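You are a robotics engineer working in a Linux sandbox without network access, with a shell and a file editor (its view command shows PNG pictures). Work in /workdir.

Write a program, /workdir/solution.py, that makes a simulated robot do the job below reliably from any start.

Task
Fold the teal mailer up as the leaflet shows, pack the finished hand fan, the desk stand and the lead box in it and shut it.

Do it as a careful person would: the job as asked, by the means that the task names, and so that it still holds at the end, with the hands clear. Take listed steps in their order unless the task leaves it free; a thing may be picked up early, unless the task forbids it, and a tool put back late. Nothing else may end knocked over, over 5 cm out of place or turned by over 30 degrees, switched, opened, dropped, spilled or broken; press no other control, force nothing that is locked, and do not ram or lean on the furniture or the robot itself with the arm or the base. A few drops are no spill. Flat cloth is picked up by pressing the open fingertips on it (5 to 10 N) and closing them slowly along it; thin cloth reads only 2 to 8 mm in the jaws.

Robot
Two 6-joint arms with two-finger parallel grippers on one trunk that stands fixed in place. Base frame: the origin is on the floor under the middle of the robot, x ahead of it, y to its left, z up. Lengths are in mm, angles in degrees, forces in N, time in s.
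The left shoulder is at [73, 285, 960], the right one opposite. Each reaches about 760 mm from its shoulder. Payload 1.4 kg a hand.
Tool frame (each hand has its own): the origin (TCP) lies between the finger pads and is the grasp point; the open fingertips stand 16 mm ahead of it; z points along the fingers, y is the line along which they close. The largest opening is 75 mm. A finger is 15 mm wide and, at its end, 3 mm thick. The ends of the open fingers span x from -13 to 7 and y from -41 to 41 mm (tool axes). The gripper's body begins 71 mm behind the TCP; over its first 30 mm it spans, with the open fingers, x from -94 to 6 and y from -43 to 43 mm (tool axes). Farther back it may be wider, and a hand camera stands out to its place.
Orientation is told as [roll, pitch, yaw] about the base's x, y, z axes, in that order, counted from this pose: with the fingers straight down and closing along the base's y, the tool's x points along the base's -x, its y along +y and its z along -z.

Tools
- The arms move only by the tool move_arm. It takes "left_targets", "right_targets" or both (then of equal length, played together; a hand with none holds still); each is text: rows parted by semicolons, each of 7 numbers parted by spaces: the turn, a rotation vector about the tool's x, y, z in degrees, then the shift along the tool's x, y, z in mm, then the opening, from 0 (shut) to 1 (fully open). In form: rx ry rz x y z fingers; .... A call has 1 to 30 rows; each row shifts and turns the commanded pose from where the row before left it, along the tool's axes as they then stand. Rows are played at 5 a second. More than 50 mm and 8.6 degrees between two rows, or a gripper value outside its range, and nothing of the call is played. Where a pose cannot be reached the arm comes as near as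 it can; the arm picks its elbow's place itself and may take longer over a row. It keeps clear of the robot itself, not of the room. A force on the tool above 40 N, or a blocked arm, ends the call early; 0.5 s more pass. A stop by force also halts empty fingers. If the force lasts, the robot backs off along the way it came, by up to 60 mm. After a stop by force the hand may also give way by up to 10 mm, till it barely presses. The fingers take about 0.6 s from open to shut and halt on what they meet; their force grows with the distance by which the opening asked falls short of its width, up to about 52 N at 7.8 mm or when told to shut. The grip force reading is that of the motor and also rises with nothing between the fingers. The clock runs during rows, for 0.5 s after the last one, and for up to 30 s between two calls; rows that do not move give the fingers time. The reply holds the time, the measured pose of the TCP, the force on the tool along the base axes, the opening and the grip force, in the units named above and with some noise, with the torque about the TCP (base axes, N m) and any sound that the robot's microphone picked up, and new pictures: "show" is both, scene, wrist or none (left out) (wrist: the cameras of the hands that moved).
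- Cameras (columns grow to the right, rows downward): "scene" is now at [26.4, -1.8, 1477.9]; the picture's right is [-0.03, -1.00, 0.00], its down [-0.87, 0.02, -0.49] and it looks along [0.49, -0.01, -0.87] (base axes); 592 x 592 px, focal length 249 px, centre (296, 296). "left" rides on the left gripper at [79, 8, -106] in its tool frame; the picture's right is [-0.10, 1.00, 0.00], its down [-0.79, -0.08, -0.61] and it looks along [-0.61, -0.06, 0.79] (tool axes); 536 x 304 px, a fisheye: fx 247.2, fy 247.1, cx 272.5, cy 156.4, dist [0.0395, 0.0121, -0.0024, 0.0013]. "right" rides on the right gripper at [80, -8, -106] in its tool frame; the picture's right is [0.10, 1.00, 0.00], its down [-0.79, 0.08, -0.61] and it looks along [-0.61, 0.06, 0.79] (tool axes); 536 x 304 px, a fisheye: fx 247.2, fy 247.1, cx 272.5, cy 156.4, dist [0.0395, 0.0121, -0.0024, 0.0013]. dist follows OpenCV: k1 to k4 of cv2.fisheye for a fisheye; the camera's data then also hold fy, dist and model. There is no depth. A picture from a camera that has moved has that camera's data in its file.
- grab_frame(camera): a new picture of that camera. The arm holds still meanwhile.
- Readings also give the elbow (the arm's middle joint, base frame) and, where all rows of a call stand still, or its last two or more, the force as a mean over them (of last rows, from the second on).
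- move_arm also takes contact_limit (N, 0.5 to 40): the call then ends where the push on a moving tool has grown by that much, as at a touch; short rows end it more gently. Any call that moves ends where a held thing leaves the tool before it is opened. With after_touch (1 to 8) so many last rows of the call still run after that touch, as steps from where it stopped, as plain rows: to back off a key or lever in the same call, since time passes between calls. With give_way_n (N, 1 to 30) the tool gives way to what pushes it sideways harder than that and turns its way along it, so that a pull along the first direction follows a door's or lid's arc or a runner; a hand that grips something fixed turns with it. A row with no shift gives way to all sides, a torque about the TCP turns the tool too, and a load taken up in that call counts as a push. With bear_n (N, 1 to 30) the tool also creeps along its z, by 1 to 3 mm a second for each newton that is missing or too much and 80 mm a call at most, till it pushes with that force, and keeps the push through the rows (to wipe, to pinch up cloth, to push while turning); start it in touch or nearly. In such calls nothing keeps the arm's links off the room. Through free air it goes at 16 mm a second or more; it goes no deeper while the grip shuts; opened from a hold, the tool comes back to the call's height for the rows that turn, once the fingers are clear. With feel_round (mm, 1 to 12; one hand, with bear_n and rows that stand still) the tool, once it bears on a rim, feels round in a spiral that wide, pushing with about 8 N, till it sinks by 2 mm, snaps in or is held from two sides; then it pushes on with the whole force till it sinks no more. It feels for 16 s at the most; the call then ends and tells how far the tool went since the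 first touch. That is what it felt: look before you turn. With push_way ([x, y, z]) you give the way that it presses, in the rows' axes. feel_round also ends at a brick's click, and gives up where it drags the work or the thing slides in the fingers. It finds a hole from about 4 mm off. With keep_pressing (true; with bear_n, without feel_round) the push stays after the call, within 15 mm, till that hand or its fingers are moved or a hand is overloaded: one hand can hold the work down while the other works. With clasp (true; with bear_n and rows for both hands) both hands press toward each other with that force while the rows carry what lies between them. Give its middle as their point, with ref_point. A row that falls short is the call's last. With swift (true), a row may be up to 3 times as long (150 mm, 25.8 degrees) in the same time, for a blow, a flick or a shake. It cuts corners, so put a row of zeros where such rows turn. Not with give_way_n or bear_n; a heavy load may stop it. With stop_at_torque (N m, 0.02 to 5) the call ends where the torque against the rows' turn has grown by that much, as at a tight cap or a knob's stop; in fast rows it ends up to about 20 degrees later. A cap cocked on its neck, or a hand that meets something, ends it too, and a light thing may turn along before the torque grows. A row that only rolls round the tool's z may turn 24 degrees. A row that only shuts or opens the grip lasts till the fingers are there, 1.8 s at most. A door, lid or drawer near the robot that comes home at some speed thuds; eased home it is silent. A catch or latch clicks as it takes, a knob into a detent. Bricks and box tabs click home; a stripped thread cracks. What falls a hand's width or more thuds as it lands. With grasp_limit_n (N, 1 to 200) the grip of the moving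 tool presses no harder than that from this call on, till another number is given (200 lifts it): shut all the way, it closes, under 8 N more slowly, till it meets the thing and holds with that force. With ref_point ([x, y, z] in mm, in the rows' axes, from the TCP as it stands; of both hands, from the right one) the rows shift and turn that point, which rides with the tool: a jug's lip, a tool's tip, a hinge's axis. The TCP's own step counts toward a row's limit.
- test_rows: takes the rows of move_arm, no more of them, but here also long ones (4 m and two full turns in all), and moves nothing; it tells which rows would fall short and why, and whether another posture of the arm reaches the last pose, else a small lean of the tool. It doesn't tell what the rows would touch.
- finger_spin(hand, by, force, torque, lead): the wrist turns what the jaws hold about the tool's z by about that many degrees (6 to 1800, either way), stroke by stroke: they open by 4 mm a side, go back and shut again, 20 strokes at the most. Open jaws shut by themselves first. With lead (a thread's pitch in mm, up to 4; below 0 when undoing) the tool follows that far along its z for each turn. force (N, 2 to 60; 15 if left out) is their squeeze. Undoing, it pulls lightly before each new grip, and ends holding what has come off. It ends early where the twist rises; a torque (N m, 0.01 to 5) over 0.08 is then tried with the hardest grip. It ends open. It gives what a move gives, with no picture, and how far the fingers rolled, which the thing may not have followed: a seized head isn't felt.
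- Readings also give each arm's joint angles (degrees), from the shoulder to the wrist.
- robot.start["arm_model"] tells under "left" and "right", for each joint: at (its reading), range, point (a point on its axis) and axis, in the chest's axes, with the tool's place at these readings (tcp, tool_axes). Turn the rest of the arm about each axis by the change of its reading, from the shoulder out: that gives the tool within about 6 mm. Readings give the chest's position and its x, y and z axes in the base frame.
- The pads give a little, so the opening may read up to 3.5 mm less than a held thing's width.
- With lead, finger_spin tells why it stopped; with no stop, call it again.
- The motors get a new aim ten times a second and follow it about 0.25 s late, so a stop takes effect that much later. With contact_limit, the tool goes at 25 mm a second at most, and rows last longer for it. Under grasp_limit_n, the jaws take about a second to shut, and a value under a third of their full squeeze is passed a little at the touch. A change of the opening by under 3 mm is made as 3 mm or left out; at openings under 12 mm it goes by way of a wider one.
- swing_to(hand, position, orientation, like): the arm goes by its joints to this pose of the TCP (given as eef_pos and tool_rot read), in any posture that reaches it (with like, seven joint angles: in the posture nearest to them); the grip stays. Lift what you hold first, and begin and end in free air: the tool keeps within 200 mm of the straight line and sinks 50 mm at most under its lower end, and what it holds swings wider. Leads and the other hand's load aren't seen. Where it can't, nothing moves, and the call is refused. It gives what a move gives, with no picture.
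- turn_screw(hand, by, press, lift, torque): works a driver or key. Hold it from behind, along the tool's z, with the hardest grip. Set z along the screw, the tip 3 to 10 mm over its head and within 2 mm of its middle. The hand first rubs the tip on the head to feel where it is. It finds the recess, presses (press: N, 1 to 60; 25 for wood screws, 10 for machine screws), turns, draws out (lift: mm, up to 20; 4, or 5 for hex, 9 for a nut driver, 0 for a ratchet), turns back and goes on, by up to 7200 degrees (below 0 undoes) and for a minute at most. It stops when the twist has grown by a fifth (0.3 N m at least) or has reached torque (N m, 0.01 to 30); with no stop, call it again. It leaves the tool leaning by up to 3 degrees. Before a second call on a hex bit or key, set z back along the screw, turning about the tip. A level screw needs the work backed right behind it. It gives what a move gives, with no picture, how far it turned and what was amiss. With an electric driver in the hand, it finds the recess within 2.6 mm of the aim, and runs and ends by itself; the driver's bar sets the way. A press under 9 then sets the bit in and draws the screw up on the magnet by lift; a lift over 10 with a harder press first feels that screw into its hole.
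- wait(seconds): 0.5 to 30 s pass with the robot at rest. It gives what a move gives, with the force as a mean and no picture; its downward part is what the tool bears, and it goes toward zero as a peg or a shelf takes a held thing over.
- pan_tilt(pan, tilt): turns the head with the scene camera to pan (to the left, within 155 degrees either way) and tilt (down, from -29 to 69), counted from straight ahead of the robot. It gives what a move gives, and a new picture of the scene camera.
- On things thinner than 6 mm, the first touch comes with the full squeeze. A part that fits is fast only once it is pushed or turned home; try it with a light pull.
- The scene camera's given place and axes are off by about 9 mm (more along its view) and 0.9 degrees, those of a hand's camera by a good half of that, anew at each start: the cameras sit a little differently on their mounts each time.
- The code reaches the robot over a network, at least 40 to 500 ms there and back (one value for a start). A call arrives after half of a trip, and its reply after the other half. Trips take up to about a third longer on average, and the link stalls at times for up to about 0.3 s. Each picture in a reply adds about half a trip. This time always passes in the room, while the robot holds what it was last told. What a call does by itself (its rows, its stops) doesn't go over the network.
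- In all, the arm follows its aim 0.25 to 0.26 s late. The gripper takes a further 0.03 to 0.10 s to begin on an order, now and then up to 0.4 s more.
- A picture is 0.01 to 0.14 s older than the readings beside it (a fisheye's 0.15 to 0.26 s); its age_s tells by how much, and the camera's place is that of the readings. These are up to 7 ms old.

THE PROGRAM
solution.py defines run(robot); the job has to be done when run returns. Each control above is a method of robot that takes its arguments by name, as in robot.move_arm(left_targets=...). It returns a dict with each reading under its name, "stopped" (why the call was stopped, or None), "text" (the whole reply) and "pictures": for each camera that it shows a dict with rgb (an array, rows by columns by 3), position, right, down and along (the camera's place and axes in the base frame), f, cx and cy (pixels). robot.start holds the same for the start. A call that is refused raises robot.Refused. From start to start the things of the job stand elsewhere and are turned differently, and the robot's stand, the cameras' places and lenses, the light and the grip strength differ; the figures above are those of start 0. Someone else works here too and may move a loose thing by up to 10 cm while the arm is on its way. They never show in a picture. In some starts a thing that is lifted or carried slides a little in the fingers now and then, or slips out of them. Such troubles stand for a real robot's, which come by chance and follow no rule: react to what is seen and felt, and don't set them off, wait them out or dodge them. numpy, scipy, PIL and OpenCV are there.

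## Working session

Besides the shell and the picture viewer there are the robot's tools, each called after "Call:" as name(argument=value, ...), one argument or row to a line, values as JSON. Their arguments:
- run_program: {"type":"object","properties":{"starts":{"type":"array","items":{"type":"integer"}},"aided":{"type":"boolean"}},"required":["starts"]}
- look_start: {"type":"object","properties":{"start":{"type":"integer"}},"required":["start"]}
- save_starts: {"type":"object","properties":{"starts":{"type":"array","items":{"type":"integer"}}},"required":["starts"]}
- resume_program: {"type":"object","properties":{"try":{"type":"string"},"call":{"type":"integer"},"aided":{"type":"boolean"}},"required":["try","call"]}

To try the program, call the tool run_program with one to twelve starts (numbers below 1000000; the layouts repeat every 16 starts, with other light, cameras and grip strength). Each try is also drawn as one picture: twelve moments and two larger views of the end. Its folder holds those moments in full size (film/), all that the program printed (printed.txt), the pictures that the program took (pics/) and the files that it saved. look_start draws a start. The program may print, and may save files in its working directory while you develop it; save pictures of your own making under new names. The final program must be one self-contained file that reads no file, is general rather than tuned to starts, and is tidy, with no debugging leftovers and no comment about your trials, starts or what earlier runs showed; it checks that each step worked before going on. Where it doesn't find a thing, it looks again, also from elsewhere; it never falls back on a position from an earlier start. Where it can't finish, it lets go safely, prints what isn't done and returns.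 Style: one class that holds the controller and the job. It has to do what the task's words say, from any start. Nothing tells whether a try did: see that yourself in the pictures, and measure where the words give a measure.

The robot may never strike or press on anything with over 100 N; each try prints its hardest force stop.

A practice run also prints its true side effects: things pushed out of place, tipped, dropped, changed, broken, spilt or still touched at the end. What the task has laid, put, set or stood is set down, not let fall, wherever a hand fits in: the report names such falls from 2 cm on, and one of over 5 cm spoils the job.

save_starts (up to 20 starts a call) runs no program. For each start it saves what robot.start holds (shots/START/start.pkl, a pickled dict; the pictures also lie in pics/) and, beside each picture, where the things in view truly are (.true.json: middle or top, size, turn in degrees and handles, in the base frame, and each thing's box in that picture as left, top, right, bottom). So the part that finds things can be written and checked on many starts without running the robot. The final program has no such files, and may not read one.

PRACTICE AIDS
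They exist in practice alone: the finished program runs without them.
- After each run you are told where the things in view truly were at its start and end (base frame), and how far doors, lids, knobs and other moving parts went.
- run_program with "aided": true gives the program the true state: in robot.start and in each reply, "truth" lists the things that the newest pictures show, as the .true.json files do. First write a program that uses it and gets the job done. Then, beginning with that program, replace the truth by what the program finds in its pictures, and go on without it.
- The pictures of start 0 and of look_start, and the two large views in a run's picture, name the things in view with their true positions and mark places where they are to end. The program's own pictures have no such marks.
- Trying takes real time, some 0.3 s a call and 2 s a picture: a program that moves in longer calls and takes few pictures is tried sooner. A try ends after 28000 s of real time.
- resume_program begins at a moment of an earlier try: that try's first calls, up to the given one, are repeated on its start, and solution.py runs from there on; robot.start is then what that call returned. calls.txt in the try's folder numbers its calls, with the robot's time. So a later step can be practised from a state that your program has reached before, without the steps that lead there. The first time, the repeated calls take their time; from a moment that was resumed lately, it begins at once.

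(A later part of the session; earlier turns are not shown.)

```bash
cd /workdir && cat dev/g4.py dev/g5.py dev/dbg.py dev/e20.py dev/mk.py dev/lg.sh
```

```text
    # ------------------------------------------------------------------ the things

    def travel(self, hand, *points, **options):
        """Go through waypoints in straight lines, turning the hand the way that its joints allow."""
        way, (p0, R0) = [], self.goal[hand]
        for p, R, *rest in points:
            q0, q1 = self.joints_for(hand, p0, R0), self.joints_for(hand, p, R)
            if abs(q1[5] - q0[5]) > 70:
                way += [(p0 + t * (p - p0), forward(hand, q0 + t * (q1 - q0))[1], *rest) for t in (1 / 3, 2 / 3)]
            way.append((p, R, *rest))
            p0, R0 = p, R
        return self.move(**{hand: way}, **{'step': 35, **options})

    @staticmethod
    def grasp(name, flip, pitch, roll):
        """The TCP's pose in a thing's own frame; the fan's x points to the end of its handle."""
        R = turn(X, roll) @ turn(Z, 180 * flip) @ turn(Y, pitch) @ DOWN
        along = max(2, -8 + 38 * math.tan(math.radians(38 + pitch if flip else -pitch))) if name == FAN else 0
        return vec(along, 0, 7 + 22 * abs(sind(roll))) - 16 * R[:, 2], R

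    def reaches(self, name, way, place, axes):
        """Whether the arm gets to a thing that lies so, with this way (flip, pitch, roll) of holding it."""
        p, R = self.grasp(name, *way)
        clear = (p + np.array([[-95, 0, -50], [93, 0, -106]]) @ R.T)[:, 2].min() > 30 and p[0] < 60
        return clear and min(slack(THINGS[name][2], place + axes @ p + up * Z, axes @ R) for up in (0, 60)) > 7

    def take(self, name, way):
        """Pick a thing up; tells whether it is in the hand."""
        _, width, hand, squeeze = THINGS[name]
        place, axes = self.find(name)
        p, R = self.grasp(name, *way)
        p, R, opening = place + axes @ p, axes @ R, (width + 28) / 75
        self.debug('grasp', way)
        self.travel(hand, (p - 70 * R[:, 2] + 20 * Z, R, opening, np.zeros(3)))
        self.move(**{hand: [(p - 30 * R[:, 2], R), (p, R)]}, step=14)
        self.settle(hand)
        self.move(**{hand: [(p, R, 0)] * 5}, grasp_limit_n=squeeze)
        self.note_step('shut', hand, cam=1)
        self.carried = name, *way
        self.move(**{hand: [(p + 22 * Z, R)]}, step=12)
        return -4 < self.reading[hand + '_opening'] - width < 12

    def set_aside(self, name, spot):
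        """Move a thing to a spot on the table, turned so that it is easy to take from there."""
        _, width, hand, _ = THINGS[name]
        place, axes = self.find(name)
        ways = sorted(itertools.product((0, 1), range(-50, 51, 10), range(-20, 21, 5)),
                      key=lambda way: 12 * way[0] * (name == FAN) + abs(way[1] + 5) + 1.5 * abs(way[2]))
        way, yaw = next((way, yaw) for way in ways if self.reaches(name, way, place, axes)
                        for yaw in sorted(range(-180, 180, 15), key=lambda yaw: abs(sind(yaw)) + abs(yaw) / 900)
                        if self.reaches(name, way, spot, turn(Z, yaw)))
        if not self.take(name, way):
            raise Failed('missed')
        p, R = self.grasp(name, *way)
        p, R = spot + turn(Z, yaw) @ p, turn(Z, yaw) @ R
        self.travel(hand, (p + 22 * Z, R), step=28)
        self.move(**{hand: [(p - 1 * Z, R, 0, -1.5 * Z)]}, step=6)
        self.carried = None
        self.move(**{hand: [(p, R, (width + 24) / 75, np.zeros(3))] * 3 + [(p - 70 * R[:, 2] + 20 * Z, R)]}, step=20)
        self.note_step('aside', hand, cam=1)

    def take_for_packing(self, name, pitch):
        place, axes = self.find(name)
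        way = next(way for way in ((0, pitch, 0), (1, pitch, 0)) if self.reaches(name, way, place, axes))
        if not self.take(name, way):
            raise Failed('missed')

    def carrying(self, point, axes, opening=0.0, push=(0, 0, 0)):
        """The waypoint that has the carried thing at this pose of the box frame."""
        p, R = self.grasp(*self.carried)
        return self.at(point + axes @ p, axes @ R, opening, push, (0, 0, 0))

    def pack_small(self, name, y):
        """Lay a small thing along the back wall; the hand leans to keep clear of the lid."""
        hand, way = 'right', self.carrying
        self.take_for_packing(name, -20)
        level = turn(Z, 90 + 180 * self.carried[1])
        tilted = turn(Y, -28) @ level
        self.travel(hand, way(vec(-10, min(self.where(hand)[1], -270), 75), level), way(vec(-15, -190, 100), turn(Y, -15) @ level),
                    way(vec(-10, y, 95), tilted), way(vec(14, y, 60), tilted))
        self.settle(hand)
        self.note_step('over', hand, cam=1)
        self.move(**{hand: [way(vec(39, y, 26), tilted)]}, step=12)
        self.move(**{hand: [way(vec(41, y, 12), tilted, push=-1.5 * Z)]}, step=5)
        self.note_step('down', hand, cam=1)
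        self.items()
        opening = (THINGS[name][1] + 9) / 75
        away = [way(vec(x, y, z), tilted, opening) for x, z in ((41, 13), (41, 13), (41, 13), (30, 40), (-5, 100))]
        self.carried = None
        self.move(**{hand: away}, step=16)
        self.note_step('away', hand, cam=1)
        self.go(hand, ((-20, 280, 130), (0, 10, 70)), step=35)
        self.items()

    def pack_fan(self):
        """Lay the fan along the front wall."""
        hand, way = 'left', self.carrying
        self.take_for_packing(FAN, 0)
        level = turn(Z, -90 + 180 * self.carried[1])
        self.travel(hand, way(vec(-12, max(self.where(hand)[1], 300), 50), level), way(vec(-12, 230, 92), level), way(vec(-10, 0, 90), level))
        self.settle(hand)
        self.note_step('over', hand, cam=1)
        self.items()
        self.move(**{hand: [way(vec(-10, 0, 48), level), way(vec(-19, 0, 40), level), way(vec(-19, 0, 16), level)]}, step=10)
        self.move(**{hand: [way(vec(-19, 0, 3), level, push=-2 * Z)]}, step=5)
        self.note_step('down', hand, cam=1)
        away = [way(vec(x, 0, z), level, 0.6) for x, z in ((-19, 4), (-19, 4), (-19, 4), (-15, 40), (-15, 100))]
        self.carried = None
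        self.move(**{hand: away}, step=16)
        self.note_step('away', hand, cam=1)
        self.go(hand, ((-20, 280, 130), (0, 10, 70)), step=35)
        self.items()

    # ------------------------------------------------------------------ shutting

    @staticmethod
    def on_lid(lid, point):
        """A point of the lid's frame (from its crease outward, left, inward) in the box frame."""
        return vec(64.5, 0, 66.5) + turn(Y, -90 - lid) @ point

    def hold_side_wall(self, hand):
        """Pinch a finished side wall from above."""
        lean = (0, 25, 0)
        self.go(hand, ((-55, 200, 130), lean, 0.4), ((-48, 112, 95), lean, 0.4), step=35)
        self.go(hand, ((-40, 112, 72), lean, 0.4), ((-30, 111, 40), lean, 0.4), step=14)
        self.go(hand, *[((-30, 110, 40), lean, 0)] * 3, grasp_limit_n=200)
        self.note_grip(hand, hinged=False)
        self.note_step('side wall', hand)

    def leave_side_wall(self, hand):
        lean = (0, 25, 0)
        self.relax(hand)
        self.go(hand, *[((-30, 111, 40), lean, 0.35)] * 2, ((-50, 112, 100), lean, 0.35), ((-50, 200, 130), lean), step=18)

    def fold_flap(self, hand):
        """Pinch the tuck flap from its side and fold it in, while the lid leans back."""
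        def way(lid, flap, opening=0.0, force=0.0, back=0.0):
            R = turn(Z, -8) @ turn(X, -90) @ DOWN
            point = vec(124.7, 0, 0) + turn(Y, -flap) @ (vec(24, 58, 0) - back * R[:, 2])
            return self.on_lid(lid, point), turn(Y, -90 - lid - flap) @ R, opening, force * vec(cosd(lid), 0, sind(lid))

        self.go(hand, ((45, 260, 215), (60, 10, 10), 0.6), way(1, 0, 0.6, back=70), step=35)
        self.go(hand, way(1, 0, 0.6), step=14)
        self.go(hand, *[way(1, 0)] * 3, grasp_limit_n=200)
        self.note_step('flap', hand)
        for part in (((-3, 20), (-6, 40), (-10, 60)), ((-14, 80), (-18, 100), (-22, 118))):
            self.go(hand, *[way(lid, flap, force=2 + flap / 35) for lid, flap in part], step=14)
            self.note_step(f'flap {part[-1]}', hand)
        self.call('wait', seconds=4)
        self.note_step('held', hand)
        self.go(hand, way(-8, 90, force=2), way(0, 68), way(0, 64, 0.45), way(0, 64, 0.45), way(0, 64, 0.45, back=75), step=16)
        self.note_step('released', hand)

    def at_wing(self, lid, wing, hand, opening=0.0, force=0.0, down=0.0, back=0.0, off=0.0, twist=21):
        R = turn(X, hand) @ turn(Z, -twist) @ turn(X, -90) @ DOWN
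        point = vec(80, 101.7, 0) + turn(X, wing) @ vec(0, 33, -1.5 - off) - back * R[:, 2]
        T = turn(Y, -90 - lid)
        push = force * T @ turn(X, wing) @ Z - down * Z
        return self.on_lid(lid, point), turn(Y, -90 - 0.2 * lid) @ R, opening, push, (0, 37.5 * opening + 1, 16)

    def tuck_wings(self, last=58):
        """Fold both wings in a pinch, push them on with the outer fingers and draw the lid down by them."""
        way = self.at_wing
        self.both(((0, 270, 170), (45, 10, 20), 0.7), way(1, 2, 2, 0.7, back=50, off=25), step=35)
        self.both(way(1, 2, 2, 0.7, off=25), step=14)
        self.both(*[way(1, 2, 2)] * 3, grasp_limit_n=200)
        self.note_step('wings', 'left')
        self.both(*[way(lid, a, a, down=1.5) for lid, a in ((1, 20), (2, 40), (3, 55), (4, 68))], step=14)
        self.note_step('folded', 'left')
        self.both(*[way(5 + 8 * t, 70 + 28 * t, 68 - 30 * t, 0.1 + 0.5 * t, 3 + 4 * t, 1.5) for t in np.linspace(0, 1, 9)], step=10)
        self.note_step('opened', 'left')
        self.both(way(20, 100, 15, 0.6, 7.5, 2, twist=28), step=10)
        self.note_step('turned', 'left')
        for part in ((27, 34), (42, 50, last)):
            self.both(*[way(lid, 100, 10, 0.6, 7.5, 2.5, twist=35) for lid in part], step=8)
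            self.note_step(f'lid {part[-1]}', 'left')
        self.call('wait', seconds=3)
        self.both(way(last, 90, 10, 0.6, 1, 1, twist=35), way(last - 4, 90, 10, 0.6, off=35, twist=35), step=12)
        self.note_step('off', 'left')
import pickle, time, base64
np.set_printoptions(precision=1, suppress=True, linewidth=200)
_log=open('log.txt','w')
def print(*a):
    _log.write(' '.join(map(str,a))+'\n'); _log.flush()
KEEP=None
class Dev(MailerJob):
    ncall=0
    def __init__(s,robot,state=None):
        s.truth={}; s.rec=[]; s.snaps={}
        super().__init__(robot); s.note(robot.start)
        if state:
            s.__dict__.update(pickle.loads(base64.b64decode(state)))
    def note(s,r):
        for t in r.get('truth') or []: s.truth[t['name'].replace('teal mailer ','')]=dict(t,t=r.get('t'),n=s.ncall+1)
    def snap(s):
        s.snaps[s.ncall]=pickle.dumps({k:v for k,v in s.__dict__.items() if k not in('robot','reading','rec','snaps')})
    def call(s,control,**a):
        r=super().call(control,**a); s.note(r); s.ncall+=1
        extra=[l for l in r['text'].split('\n') if not l.startswith(('t:','left_','right_','chest','head','left joints','right joints','stops so far'))]
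        if r.get('stopped') or (extra and control!='grab_frame'): print('  #',s.ncall,control,extra or r.get('stopped'))
        s.rec.append(dict(n=s.ncall,control=control,args=a,cmd=dict(s.command),goal=dict(s.goal),push=dict(s.push),heading=dict(s.heading),r={k:v for k,v in r.items() if k!='pictures'},pics={k:{a:b for a,b in v.items() if a!='rgb'} for k,v in r.get('pictures',{}).items()},box=(s.origin,s.yaw)))
        if (r.get('stopped') and 'force' in r['stopped'] or 'out of reach' in r['text']) and not getattr(s,'tough',0): raise RuntimeError('stop')
        return r
    def mark(s,tag):
        s.snap(); print('== MARK',tag,'call',s.ncall,'t',s.reading['t'])
    def save(s):
        pickle.dump(dict(rec=s.rec,snaps=s.snaps),open('rec.pkl','wb'))
    def ang(s,tag=''):
        t=s.reading['t']; m=s.truth.get('teal mailer')
        if not m: return
        short=lambda n:''.join(w[0] for w in n.split())
        print(f'[{s.ncall}]',tag,'| box',*(int(v) for v in m['centre']),int(m['yaw']+90),m['tilt'],' '.join(f"{short(n)}={v['now']:.0f}" for n,v in sorted(s.truth.items()) if 'now' in v and v['t']==t and abs(v['now'])>=1))
    def rep(s,h,spot=(0,0,16)):
        p,R=s.pose(h); g,G=s.goal[h]
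        return f"{h[0]} {s.where(h,spot)} e={s.axes().T@(p+R@vec(*spot)-g-G@vec(*spot))} r={np.linalg.norm(to_rotvec(R@G.T)):.1f} F={s.axes().T@vec(*s.reading[h+'_wrist_force'])} o={s.reading[h+'_opening']}"
    def note_step(s,tag,hand,spot=(0,0,16),cam=None):
        s.call('grab_frame',camera='scene'); n=s.ncall
        if cam or getattr(s,'wrist',0): s.call('grab_frame',camera=hand)
        s.snap()
        m=s.truth['teal mailer']; short=lambda n:''.join(w[0] for w in n.split()).replace('llw','lwing').replace('rlw','rwing')
        t=s.reading['t']
        print(f"[{s.ncall} {t:.0f}s] {tag}:",s.rep(hand,vec(*spot)*vec(1,SIDE[hand],1)),'| box',*(int(v) for v in m['centre']),int(m['yaw']+90),m['tilt'],' '.join(f"{short(k)}={v['now']:.0f}" for k,v in sorted(s.truth.items()) if 'now' in v and v.get('n',0)>=n and abs(v['now'])>=2),s.tabs())
    def tabs(s):
        out=''
        for h in HANDS:
            try: a=np.cumsum([s.truth[f'{h} {n}']['now'] for n in ('outer wall','wall top','inner wall')])
            except KeyError: continue
            if a[2]>240: out+=f" tab{h[0]}={113.3+vec(65,6.7,67)@np.cos(np.radians(a)):.1f},{1.5+vec(65,6.7,67)@np.sin(np.radians(a)):.1f}"
        return out
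    def debug(s,*a): print(*a)
    def truebox(s):
        m=s.truth['teal mailer']; s.origin=vec(*m['centre'][:2],TABLE)+getattr(s,'dO',0); s.yaw=m['yaw']+90+getattr(s,'dY',0)
    def locate(s):
        s.call('grab_frame',camera='scene'); s.truebox(); s.tilt=s.truth['teal mailer']['tilt']; s.origin=s.to_base((-64*(1-cosd(s.tilt)),0,0))
    def find(s,name):
        t=s.truth[name]; return vec(*t['centre'][:2],TABLE),turn(Z,t['yaw'])
    def items(s):
        s.call('grab_frame',camera='scene'); m=s.truth['teal mailer']; A=turn(Z,m['yaw']+90)
        print('   items',{n[-4:]:(*((vec(*s.truth[n]['centre'])-vec(*m['centre'][:2],740))@A).round().astype(int).tolist(),int(s.truth[n]['yaw']-m['yaw']-90),s.truth[n]['tilt']) for n in THINGS})
    def two(s,tag,cam=None):
        s.note_step(tag,'left',(0,37.5*s.opening['left']+1,16),cam); print('       ',s.rep('right',(0,-37.5*s.opening['right']-1,16)))
    def tie(s):
        m=s.truth['teal mailer']; s.dO=s.origin-vec(*m['centre'][:2],TABLE); s.dY=s.yaw-m['yaw']-90; print('tie',s.dO,s.dY)
def run(robot):
    s=Dev(robot,globals().get('STATE'))
    try: exp(s)
    except Exception:
        import traceback,sys; e=sys.exc_info(); print('EXC',repr(e[1]),[f'{f.name}:{f.lineno}' for f in traceback.extract_tb(e[2])])
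    s.mark('end'); s.save()
def exp(s):
    way=s.at_wing
    T=np.linspace(0,1,9)
    for part in (T[:3],T[3:5],T[5:7],T[7:]):
        s.both(*[way(5 + 8 * t, 70 + 28 * t, 68 - 30 * t, 0.1 + 0.5 * t, 3 + 4 * t, 1.5) for t in part], step=10); s.two(f't {part[-1]}',1)
#!/usr/bin/env python3
# mk.py exp.py [run_dir call]  -> builds a development solution.py
import sys,pickle,base64,glob
src=''.join(open(f).read() for f in sorted(glob.glob('/workdir/dev/g[0-8].py')))+open('/workdir/dev/dbg.py').read()+'\n'+open('/workdir/dev/'+sys.argv[1]).read()
if len(sys.argv)>2:
    run=sorted(glob.glob(f'/workdir/runs/{sys.argv[2]}*'))[0]
    sn=pickle.load(open(run+'/rec.pkl','rb'))['snaps']; n=int(sys.argv[3]) if len(sys.argv)>3 else max(sn)
    src+='\nSTATE=%r\n'%base64.b64encode(sn[n]).decode(); print(run.split('/')[-1],'call',n)
open('/workdir/solution.py','w').write(src); compile(src,'s','exec')
#!/bin/bash
cat /workdir/runs/$1*/log.txt | sed 's/ \(fw\|l[fb]e\|liw\|low\|lwt\|r[fb]e\|riw\|row\|rwt\|tab.\)=[-0-9.,]*//g'
```

```bash
cd /workdir && cat dev/plan.py dev/cl.py dev/sim.py dev/t.py dev/ov.py dev/sheet.py && dev/lg.sh 065 && dev/lg.sh 066
```

```text
exec(open('/workdir/dev/cl.py').read())
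class Plan(MailerJob):
    "checks the waypoints of the stages offline"
    def __init__(s,box=(350,0,0)):
        s.origin,s.yaw,s.box=vec(box[0],box[1],TABLE),box[2],box
        s.goal={h:(vec(240,430*SIDE[h],960),DOWN) for h in HANDS}; s.opening={h:1 for h in HANDS}; s.a={}; s.skip=('base',); s.worst={}; s.verbose=0; s.poses=[]; s.held=None
        s.angle=s.a
    def call(s,*a,**k): return {'stopped':None}
    def settle(s,*a,**k): pass
    def mark(s,t): pass
    def locate(s): pass
    def pinch(s,h,p): s.go(h,p); return True
    def debug(s,*a): print(*a)
    def pose(s,h): return s.goal[h]
    def move(s,left=None,right=None,**k):
        W={h:w for h,w in (('left',left),('right',right)) if w}
        for i in range(max(map(len,W.values()))):
            old=dict(s.goal)
            for h,w in W.items():
                p=(*w[min(i,len(w)-1)],None,None,None,None)[:4]
                s.goal[h]=tuple(o if n is None else n for o,n in zip(s.goal[h],p)); s.opening[h]=s.opening[h] if p[2] is None else p[2]
            n=int(max(np.linalg.norm(s.goal[h][0]-old[h][0]) for h in W)/40)+1
            for t in np.linspace(0,1,n+1)[1:]:
                P={h:(old[h][0]+t*(s.goal[h][0]-old[h][0]),old[h][1]@from_rotvec(t*to_rotvec(old[h][1].T@s.goal[h][1])),s.opening[h]) for h in HANDS}
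                s.check(P,W)
            s.poses.append((dict(s.a),P))
        return {'stopped':None}
    def check(s,P,W):
        def up(k,v):
            if k not in s.worst or v[0]<s.worst[k][0]: s.worst[k]=v
        up('arms',arms(P['left'],P['right']))
        for h in W:
            p,R,g=P[h]; w=p-166.3*R[:,2]-44*R[:,0]; at=tuple(int(v) for v in s.to_box(p+16*R[:,2]))
            up('slack',(round(slack(h,p,R)),h[0],at)); up('deck',(*deck(h,P[h]),h[0]))
            c=clear(h,P[h],s.a,s.skip,s.box); up('box',(*c[:3],h[0],at)); up('low',(c[3],h[0]))
    def note_step(s,tag,hand=None,spot=None,cam=None):
        if s.worst: print(f'{tag:12s}',str(s.worst).replace('np.float64','').replace('np.str_','').replace("'",'').replace('(','').replace(')',''))
        s.worst={}
        if hasattr(s,'hook'): s.hook(tag)
exec(open('/workdir/dev/sim.py').read())
import functools
M=np.diag([1.,-1,1])
def G(hand,out=0,near=0,yaw=0):
    R=from_rotvec(vec(-out,-near,0))@turn(Z,-yaw)@DOWN
    return R if hand=='left' else M@R@M
@functools.lru_cache(None)
def hsurf(hand,g):
    P={k:surface(v,4 if k[0]=='f' else 7) for k,v in handparts(hand,g).items()}
    return np.vstack(list(P.values())),np.concatenate([[k]*len(v) for k,v in P.items()])
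LK={'m5':(3,surface(cyl((399,0,1284+33),(399,0,1284+98),30),10)),'l4':(3,surface(np.vstack([cyl((325,-33,1284),(325,33,1284),32),boxv((360,375),(-25,25),(1284,1284+70))]),10)),
 'fore':(2,surface(np.vstack([boxv((130,),(-33,33),(1248,1320)),boxv((300,),(-27,27),(1258,1312))]),14))}
def cloud(hand,p,R,g):
    P,N=hsurf(hand,round(g,1)); P=[P@R.T+p]; N=[N]; q=inverse(hand,p,R)
    if q is not None:
        F=frames(hand,q)
        for k,(i,v) in LK.items(): P.append(v@F[i][1].T+F[i][0]); N.append([k]*len(v))
    return np.vstack(P),np.concatenate(N)
@functools.lru_cache(64)
def _ptree(items,skip):
    P={k:surface(v,4) for k,v in panels(dict(items)).items() if k not in skip}
    return cKDTree(np.vstack(list(P.values()))),np.concatenate([[k]*len(v) for k,v in P.items()])
def ptree(a,skip=()): return _ptree(tuple(sorted(a.items())),tuple(skip))
def HP(hand,pt,o,g=0,spot=(0,0,16),box=(350,0,0)):
    "pt and spot are given for the left hand and mirrored for the right"
    m=vec(1,SIDE[hand],1); A=turn(Z,box[2]); R=A@G(hand,*o)
    return vec(box[0],box[1],TABLE)+A@(vec(*pt)*m)-R@(vec(*spot)*m),R,g
def clear(hand,pose,a,skip=(),box=(350,0,0),tip=0):
    P,N=cloud(hand,*pose); P=(P-vec(box[0],box[1],TABLE))@turn(Z,box[2]); T,L=ptree(a,skip)
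    if tip:
        z=((P@turn(Z,box[2]).T+vec(box[0],box[1],TABLE))-pose[0])@pose[1][:,2]; k=(z<16-tip)|~np.char.startswith(N,'f'); k|=N=='fore'; P,N=P[k],N[k]
    d,i=T.query(P,distance_upper_bound=60); j=d.argmin(); body=~np.isin(N,('f+','f-'))
    return (round(min(d[j],60),1),N[j],L[i[j]] if d[j]<60 else '-',round(P[body,2].min()))
def arms(L,R):
    A,NA=cloud('left',*L); B,NB=cloud('right',*R); d,i=cKDTree(A).query(B,distance_upper_bound=120); j=d.argmin()
    return (round(min(d[j],120)),NA[i[j]] if d[j]<120 else '-',NB[j])
BOXES=[(x,y,w) for x in (310,400) for y in (-40,50) for w in (-8,8)]
def sl(hand,pt,o,g=0,spot=(0,0,16),boxes=BOXES):
    out=[]
    for b in boxes:
        p,R,_=HP(hand,pt,o,g,spot,b); w=p-166.3*R[:,2]-44*R[:,0]
        out.append(slack(hand,p,R))
    return round(min(out))
def deck(hand,pose):
    P,N=cloud(hand,*pose); d=np.hypot(np.maximum(P[:,0]-175,0),np.maximum(np.abs(P[:,2]-838)-32,0)); j=d.argmin(); return round(d[j]),N[j]
def optimize(score,lo,hi,n=250,seed=0,x0=None):
    "score(x) -> dict of margins; maximises the least"
    rng=np.random.default_rng(seed); lo,hi=vec(*lo),vec(*hi); f=lambda d:min(d.values())+0.03*np.mean(np.minimum(list(d.values()),50))
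    best=(-1e9,)
    for i in range(n):
        x=vec(*x0) if i==0 and x0 is not None else lo+(hi-lo)*rng.random(len(lo)) if i<n//6 else np.clip(best[1]+(hi-lo)*rng.normal(size=len(lo))*0.25*(1.1-i/n)*(rng.random(len(lo))<0.5),lo,hi)
        d=score(np.round(x))
        if f(d)>best[0]: best=(f(d),np.round(x),d)
    print(best[1],{k:round(float(v)) for k,v in best[2].items()}); return best[1]
import sys,glob,json,pickle
exec(''.join(open(f).read() for f in sorted(glob.glob('/workdir/dev/g[0-8].py'))))
from scipy.spatial import ConvexHull,cKDTree
np.set_printoptions(precision=1,suppress=True,linewidth=200)
def boxv(x,y,z): return np.array([[a,b,c] for a in x for b in y for c in z],float)
def cyl(a,b,r,n=12):
    a=vec(*a);b=vec(*b);d=unit(b-a);u=unit(np.cross(d,[.3,.5,.8]));v=np.cross(d,u)
    return np.array([e+r*(u*np.cos(t)+v*np.sin(t)) for e in(a,b) for t in np.arange(n)*2*np.pi/n])
def frames(hand,q):
    s=SIDE[hand]
    pts=np.array([[60,0,960],[80,0,960],[80,0,1224],[325,0,1284],[399,0,1284],[399,0,1284]],float)+300*s*Y
    axes=np.array([-s*Z,Y,Y,Y,s*Z,-s*X]);T=from_rotvec(axes*(q-vec(0,0,90,0,90,0))[:,None]);R=np.eye(3);p=np.zeros(3);out=[]
    for i in range(6):
        p,R=R@(pts[i]-T[i]@pts[i])+p,R@T[i]; out.append((p+R@(300*s*Y),R))
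    return out
def handparts(hand,g):
    o=37.5*g; P={}
    for sg,n in ((1,'f+'),(-1,'f-')):
        a=np.array([[7,0,16],[-7,0,16],[7,3,16],[-7,3,16],[8,0,-18],[8,12,-18],[-35,0,-22],[-35,11,-22],[10,0,-52],[10,24,-52],[-50,0,-52],[-50,24,-52]],float)
        b=np.array([[-35,0,-22],[-35,11,-22],[-58,0,-38],[-58,22,-38],[-95,0,-50],[-95,34,-50],[-95,0,-66],[-95,34,-66],[10,0,-52],[10,24,-52],[10,0,-62],[10,24,-62]],float)
        for v,m in ((a,n),(b,n+'root')): P[m]=(v+[0,o,0])*[1,sg,1]
    P['plate']=boxv((-94,6),(-43,43),(-85,-62)); P['block']=boxv((-94,-70),(-15,15),(-106,-85))
    P['motor']=cyl((-44,0,-85),(-44,0,-195),29)
    y=8*SIDE[hand]; P['rod']=boxv((-20,85),(y-5,y+5),(-125,-115))
    P['cam']=(boxv((-14,14),(-14,14),(-22,2))@turn(Y,-37.5).T)+[79,y,-106]
    return P
def parts(hand,p,R,g):
    P={k:v@R.T+p for k,v in handparts(hand,g).items()}
    q=inverse(hand,p,R)
    if q is None: return P
    F=frames(hand,q); tr=lambda v,i:v@F[i][1].T+F[i][0]
    P['m5']=tr(cyl((399,0,1284+33),(399,0,1284+88),30),3)
    P['l4']=tr(np.vstack([cyl((325,-33,1284),(325,33,1284),32),boxv((360,375),(-25,25),(1284,1284+70))]),3)
    P['fore']=tr(np.vstack([boxv((130,),(-33,33),(1248,1320)),boxv((300,),(-27,27),(1258,1312))]),2)
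    P['elbow']=tr(np.vstack([cyl((80,-45,1224),(80,45,1224),42),boxv((100,140),(-40,40),(1250,1325))]),2)
    P['upper']=tr(boxv((50,110),(-33,33),(990,1200)),1)
    return P
def surface(v,d=5):
    H=ConvexHull(v);out=[]
    for t in v[H.simplices]:
        n=int(max(np.linalg.norm(t-np.roll(t,1,0),axis=1))/d)+1
        i,j=np.meshgrid(np.arange(n+1),np.arange(n+1));m=i+j<=n
        out.append(t[0]+np.outer(i[m]/n,t[1]-t[0])+np.outer(j[m]/n,t[2]-t[0]))
    P=np.vstack(out); return P[np.unique(np.round(P/(d*.7)).astype(int),axis=0,return_index=True)[1]]
def gjk(A,B):
    "distance between convex vertex sets (0 when they overlap)"
    from scipy.optimize import nnls
    D=(A[:,None]-B[None]).reshape(-1,3); w,_=nnls(np.vstack([D.T,np.full(len(D),1e4)]),np.r_[0,0,0,1e4]); return np.linalg.norm(w@D)
def gap(P,Q,skip=()):
    best=(1e9,'','')
    c=[(np.linalg.norm(a.mean(0)-b.mean(0))-np.linalg.norm(a-a.mean(0),axis=1).max()-np.linalg.norm(b-b.mean(0),axis=1).max(),k,l) for k,a in P.items() for l,b in Q.items() if k not in skip and l not in skip and (k,l) not in skip]
    for lb,k,l in sorted(c):
        if lb>best[0]: break
        best=min(best,(round(float(gjk(P[k],Q[l])),1),k,l))
    return best
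WING=[(133,101.7),(137.5,116),(147,131),(165,147.5),(185,158),(228,158),(249,101.7)]
def panels(a):
    "a: dict of hinge angles (fw bw lid tf, l/r + fe be ow wt iw lw) -> convex slabs in the box frame"
    out={}
    def hinge(T,pt,ax,name):
        R=turn(ax,a.get(name,0)); pt=vec(*pt,1.5); return (T[0]+T[1]@(pt-R@pt),T[1]@R)
    def put(n,T,poly): out[n]=np.array([[x,y,z] for z in(0,3) for x,y in poly],float)@T[1].T+T[0]
    I=(np.zeros(3),np.eye(3)); rc=lambda x0,x1,w:[(x0,-w),(x1,-w),(x1,w),(x0,w)]
    put('base',I,rc(-64,64,113.3)); fw=hinge(I,(-64,0),Y,'fw');put('fw',fw,rc(-128.3,-64,109.8))
    bw=hinge(I,(64,0),-Y,'bw');put('bw',bw,rc(64,129,109.8)); lid=hinge(bw,(129,0),-Y,'lid');put('lid',lid,rc(129,253.7,101.7))
    put('tf',hinge(lid,(253.7,0),-Y,'tf'),[(253.7,-98),(297,-98),(308,-93),(312,-83),(312,83),(308,93),(297,98),(253.7,98)])
    for s,n in((1,'l'),(-1,'r')):
        m=lambda P,sx=1:[(x*sx,y*s) for x,y in P]; ear=[(67,109.8),(125.8,109.8),(125.8,144),(112,170),(70,170),(67,167)]
        put(n+'fe',hinge(fw,(0,s*109.8),s*X,n+'fe'),m(ear,-1)); put(n+'be',hinge(bw,(0,s*109.8),s*X,n+'be'),m(ear))
        ow=hinge(I,(0,s*113.3),s*X,n+'ow');put(n+'ow',ow,m([(-65.5,113.3),(65.5,113.3),(65.5,178.3),(-65.5,178.3)]))
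        wt=hinge(ow,(0,s*178.3),s*X,n+'wt');put(n+'wt',wt,m([(-61.5,178.3),(61.5,178.3),(61.5,185),(-61.5,185)]))
        put(n+'iw',hinge(wt,(0,s*185),s*X,n+'iw'),m([(-61.5,185),(61.5,185),(59,249),(-59,249)]))
        put(n+'lw',hinge(lid,(0,s*101.7),s*X,n+'lw'),m(WING))
    return out
def draw(groups,eye,target,size=440,scale=0.9):
    d=unit(vec(*target)-vec(*eye)); r=unit(np.cross(d,Z if abs(d[2])<.99 else X)); dn=np.cross(d,r); A=np.column_stack([r,dn,d])
    im=np.full((size,size,3),235,np.uint8); zb=np.full((size,size),1e9); yy,xx=np.mgrid[:size,:size]
    for P,col in groups:
        for k,v in P.items():
            c=(v-vec(*target))@A*scale+[size/2,size/2,0]; H=ConvexHull(c); m=np.zeros((size,size),np.uint8)
            o=ConvexHull(c[:,:2]).vertices; cv2.fillPoly(m,[np.round(c[o,:2]).astype(np.int32)],1); idx=np.nonzero(m)
            E=H.equations[H.equations[:,2]<-1e-3]
            if not len(idx[0]) or not len(E): continue
            zz=-(E[:,0,None]*idx[1]+E[:,1,None]*idx[0]+E[:,3,None])/E[:,2,None]; f=zz.argmax(0); z=np.minimum(zz.max(0),c[:,2].max()); ok=z<zb[idx]
            sh=0.6+0.4*(E[:,:3]@unit([-.4,-.7,-.6])); zb[idx[0][ok],idx[1][ok]]=z[ok]; im[idx[0][ok],idx[1][ok]]=np.clip(sh[f[ok],None]*np.array(col),0,255)
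    return im
O=vec(360,0,TABLE)
def tp(pt,R,g,spot=(0,0,16)): return (O+vec(*pt)-R@vec(*spot),R,g)
def scene(a,L=None,Rr=None):
    g=[({k:v+O for k,v in panels(a).items()},(170,180,60))]
    if L: g.append((parts('left',*L),(90,90,200)))
    if Rr: g.append((parts('right',*Rr),(200,120,90)))
    return g
def sheet(scenes,views=((-1,-.35,.6),),fn='a',size=340,scale=0.7,tgt=(20,0,70)):
    ims=[]
    for g in scenes:
        for v in views: ims.append(draw(g,O+vec(*tgt)+vec(*v)*1000,O+vec(*tgt),size,scale))
    n=min(len(ims),1380//size)
    while len(ims)%n: ims.append(ims[0]*0)
    cv2.imwrite(f'/workdir/view/{fn}.png',np.vstack([np.hstack(ims[i:i+n]) for i in range(0,len(ims),n)]))
def loadpic(path):
    d=json.load(open(path+'.json')); d={k:(np.array(v) if isinstance(v,list) else v) for k,v in d.items()}
    d['rgb']=cv2.imread(path+'.png')[...,::-1].copy(); return d
def rpose(r,h): return vec(*r[h+'_eef_pos']),Rotation.from_euler('xyz',r[h+'_tool_rot'],degrees=True).as_matrix()@DOWN,r[h+'_opening']/75
exec(open('/workdir/dev/plan.py').read())
S=dict(fw=90,bw=89,low=90,lwt=90,liw=90,row=90,rwt=90,riw=90,lfe=90,lbe=90,rfe=90,rbe=90)
for b in ((440,-40,0),):
    s=Plan(b); s.a.update(S); s.skip=('base','llw','rlw','tf','lid')
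    s.goal={h:s.way(h,(-20,280,130),(0,10,70))[:2] for h in HANDS}
    s.hold_side_wall('right'); s.fold_flap('left'); s.leave_side_wall('right'); s.note_step('left wall')
    s.a['tf']=62; s.skip=('base','llw','rlw')
    def hook(tag): s.a['lid']={'wings':3,'folded':10,'opened':18,'turned':30,'lid 34':50,'lid 58':54}.get(tag,0)
    s.hook=hook
    s.tuck_wings()
# ov.py RUN call,call.. : true box drawn over the pictures of those calls, with the calibrated camera
exec(open('/workdir/dev/sim.py').read())
import os
NAMES={'front wall':'fw','back wall':'bw','lid':'lid','tuck flap':'tf'}
for h in HANDS:
    for n,k in (('front ear','fe'),('back ear','be'),('outer wall','ow'),('wall top','wt'),('inner wall','iw'),('lid wing','lw')): NAMES[f'{h} {n}']=h[0]+k
class Rec(MailerJob):
    def __init__(s,run):
        s.run=sorted(glob.glob(f'/workdir/runs/{int(run):03d}_*'))[0] if str(run).isdigit() else '/workdir/runs/'+run
        d=pickle.load(open(s.run+'/rec.pkl','rb')); s.rec={r['n']:r for r in d['rec']}; s.snaps=d['snaps']
        s.files=sorted(glob.glob(s.run+'/pics/*.png'),key=lambda f:int(os.path.basename(f).split('_')[0]))
        s.meta=[json.load(open(f[:-4]+'.json')) for f in s.files]
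    def debug(s,*a): print(*a)
    def load(s,n):
        s.__dict__.update(pickle.loads(s.snaps[min((k for k in s.snaps if k>=n),default=max(s.snaps))]))
        r=s.rec[n]; s.reading=next(s.rec[m]['r'] for m in range(n,0,-1) if 'left_eef_pos' in s.rec[m]['r']); cam=next(iter(r['pics']))
        k=sum(1 for m in s.rec if m>n and cam in s.rec[m]['pics']); f=[f for f in s.files if f.endswith(cam+'.png')][-1-k]
        pic=dict(r['pics'][cam],rgb=cv2.imread(f)[...,::-1].copy())
        m=s.truth['teal mailer']; s.true=(vec(*m['centre'][:2],TABLE),m['yaw']+90,{NAMES[k]:v['now'] for k,v in s.truth.items() if k in NAMES})
        return s.shot(cam,{'pictures':{cam:pic}})
def drawbox(pic,origin,yaw,a,k=2,view=None,im=None,col=(0,255,255)):
    if im is None: im=cv2.resize((255*(pic['rgb'][...,::-1]/255.)**0.7).astype(np.uint8),None,fx=k,fy=k,interpolation=cv2.INTER_CUBIC)
    for n,v in panels(a).items():
        v=(v[:len(v)//2]+v[len(v)//2:])/2@turn(Z,yaw).T+origin
        for p,q in zip(v,np.roll(v,1,0)):
            P=np.linspace(p,q,int(np.linalg.norm(p-q)/3)+2); V=view or pic['view']; P=P[(P-V[0])@V[1][:,2]>5]
            for u in project(pic,*V,P)*k: cv2.circle(im,(int(u[0]),int(u[1])),0,col,-1)
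    return im
if __name__=='__main__':
    s=Rec(sys.argv[1]); ims=[]
    for n in map(int,sys.argv[2].split(',')):
        pic=s.load(n); k=1.3 if pic['name']!='scene' else 3
        im=drawbox(pic,*s.true,k=k); ims.append(cv2.rotate(im,cv2.ROTATE_180) if pic['name']!='scene' else im[600:1100,600:1250])
    while len(ims)%2: ims.append(ims[0]*0)
    cv2.imwrite('/workdir/view/a.png',np.vstack([np.hstack(ims[i:i+2]) for i in range(0,len(ims),2)]))
import cv2,numpy as np,glob,sys,os
# sheet.py run cam first last [x0 y0 x1 y1 scale] 
run=sorted(glob.glob(f'/workdir/runs/{int(sys.argv[1]):03d}_*'))[0]; cam=sys.argv[2]
sel=sys.argv[3]
fs=sorted(glob.glob(f'{run}/pics/*_{cam}.png'),key=lambda f:int(os.path.basename(f).split('_')[0]))
num=lambda f:int(os.path.basename(f).split('_')[0])
if ':' in sel:
    a,b,*st=map(int,sel.split(':')); fs=[f for f in fs if a<=num(f)<=b][::st[0] if st else 1]
else:
    fs=[f for f in fs if num(f) in map(int,sel.split(','))]
crop=list(map(float,sys.argv[4:9])) if len(sys.argv)>4 else None
ims=[]
for f in fs:
    im=cv2.imread(f)
    if 'scene' not in f: im=cv2.rotate(im,cv2.ROTATE_180)
    if crop:
        x0,y0,x1,y1=map(int,crop[:4]); im=cv2.resize(im[y0:y1,x0:x1],None,fx=crop[4],fy=crop[4],interpolation=cv2.INTER_CUBIC)
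    im=(255*(im/255.)**0.8).astype(np.uint8)
    cv2.putText(im,os.path.basename(f)[:-4],(3,14),0,0.5,(0,255,255),1); ims.append(im)
n=max(1,min(len(ims),1400//ims[0].shape[1]))
while len(ims)%n: ims.append(ims[0]*0)
out=np.vstack([np.hstack(ims[i:i+n]) for i in range(0,len(ims),n)])
cv2.imwrite('/workdir/view/'+os.environ.get('O','a')+'.png',out); print(len(fs),out.shape)
[336 490s] side wall: r [ -24.7 -108.1   42.6] e=[5.3 1.9 2.6] r=1.0 F=[-2.2  0.3  1.8] o=8.7 | box 378 -30 741 1 0 bw=89 
[345 505s] flap: l [ 55.6  55.  217.7] e=[-6.3 -3.   2.5] r=1.7 F=[-0.8  0.6  0.9] o=2.2 | box 430 -31 742 2 0 bw=90 l=3 tf=-2 
[347 508s] flap (-10, 60): l [ 62.5  58.2 207.4] e=[-5.3  0.2  2.7] r=2.7 F=[-1.8  0.8  2.7] o=2.1 | box 430 -31 741 2 0 bw=87 l=-4 tf=56 
[349 510s] flap (-22, 118): l [ 83.5  58.1 182.4] e=[-3.8  0.1  2.8] r=2.0 F=[-5.1  1.7  3.4] o=2.2 | box 431 -31 741 2 0 bw=85 l=-13 tf=114 
[351 515s] held: l [ 83.9  58.2 181.9] e=[-3.5  0.2  2.3] r=1.4 F=[-4.5 -0.2  3.4] o=2.2 | box 431 -31 741 2 0 bw=85 l=-13 tf=115 
[353 519s] released: l [ 22.9 127.4 202.5] e=[-10.6  -4.9  -3.8] r=3.0 F=[ 2.5 -0.  -2.1] o=34.1 | box 431 -31 741 2 0 bw=89 tf=67 
[356 523s] free: r [ -49.7 -201.6  131.9] e=[ 0.3 -1.6  1.9] r=0.9 F=[ 1.7  1.  -0.4] o=26.7 | box 431 -31 741 2 0 tf=67 
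[361 535s] wings: l [ 56.7 127.1 152.9] e=[-5.7 -7.6  6.4] r=2.9 F=[-3.9 -0.4 -0.5] o=2.0 | box 429 -33 742 3 0 bw=90 rwing=4 tf=66 
[363 538s] folded: l [ 28.6 114.  151.7] e=[ 0.1 -0.5  7.5] r=2.6 F=[-1.1  2.1  1.1] o=2.0 | box 424 -30 742 1 0 bw=89 lwing=67 rwing=67 tf=66 
[365 541s] opened: l [-23.5  61.4 140.5] e=[-19.5 -22.7   4.3] r=6.4 F=[-2.1  0.8  0.5] o=45.1 | box 420 14 741 1 0 bw=90 lwing=52 rwing=69 tf=66 
[367 543s] turned: l [-25.1  68.7 144.3] e=[ -8.8 -22.7  15.4] r=5.1 F=[-2.   0.1  0.4] o=45.1 | box 420 15 741 1 0 lwing=52 rwing=68 tf=64 
[369 545s] lid 34: l [-45.6  71.  120.1] e=[-15.2 -22.4   8.4] r=6.3 F=[ 1.6  0.1 -0.7] o=45.1 | box 420 15 741 1 0 lwing=52 rwing=47 tf=64 
[371 547s] lid 58: l [-57.1  70.3  89.2] e=[-13.7 -23.   12.7] r=6.8 F=[ 0.5 -0.2  1.5] o=45.1 | box 420 15 741 1 0 bw=90 lwing=52 rwing=47 tf=64 
[374 553s] off: l [-51.3 127.7  83.3] e=[-9.  -6.4  0.8] r=1.9 F=[ 1.8 -1.1 -0.4] o=45.1 | box 420 15 741 1 0 bw=90 lwing=52 rwing=47 
[376 558s] later: r [ -40.  -135.8   83.1] e=[ 2.4 -1.7  0.6] r=0.7 F=[-0.3  1.  -1.8] o=44.7 | box 420 15 741 1 0 bw=90 lwing=52 rwing=47 
== MARK end call 376 t 557.9
[366 540s] t 0.25: l [ 18.9 111.2 140. ] e=[-4.3  0.6 -2.1] r=0.6 F=[1.7 2.7 1.8] o=17.7 | box 423 -33 741 2 0 bw=91 lwing=85 l=3 rwing=82 tf=66 
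        r [  21.5 -113.9  137.7] e=[-1.7 -3.3 -4.4] r=1.9 F=[-0.7 -3.4  2.2] o=17.6
[369 542s] t 0.5: l [ 12.5 102.5 137.9] e=[-7.2 -4.1 -2.5] r=0.8 F=[0.8 3.3 1.4] o=26.3 | box 423 -33 741 2 0 lwing=106 l=2 rwing=99 tf=66 
        r [  15.6 -103.7  135.5] e=[-4.2  3.  -4.9] r=1.4 F=[-0.5 -1.6  1.3] o=26.9
[372 543s] t 0.75: l [ -5.9  80.1 134.5] e=[-22.7 -22.5  -4.2] r=6.4 F=[-1.  -0.1  2. ] o=35.2 | box 422 0 741 3 0 lwing=54 rwing=79 tf=66 
        r [  7.1 -87.4 134.3] e=[-9.8 15.2 -4.4] r=4.0 F=[-2.1 -0.9  1.4] o=35.2
[375 545s] t 1.0: l [ -1.8  75.5 141.2] e=[-16.2 -23.1   4.1] r=5.5 F=[-1.9  1.   1.2] o=45.2 | box 420 8 741 2 0 lwing=54 rwing=75 tf=66 
        r [  8.2 -83.8 136.9] e=[-6.3 14.8 -0.2] r=2.9 F=[-2.4 -1.4  0.2] o=45.4
== MARK end call 375 t 545.0
```

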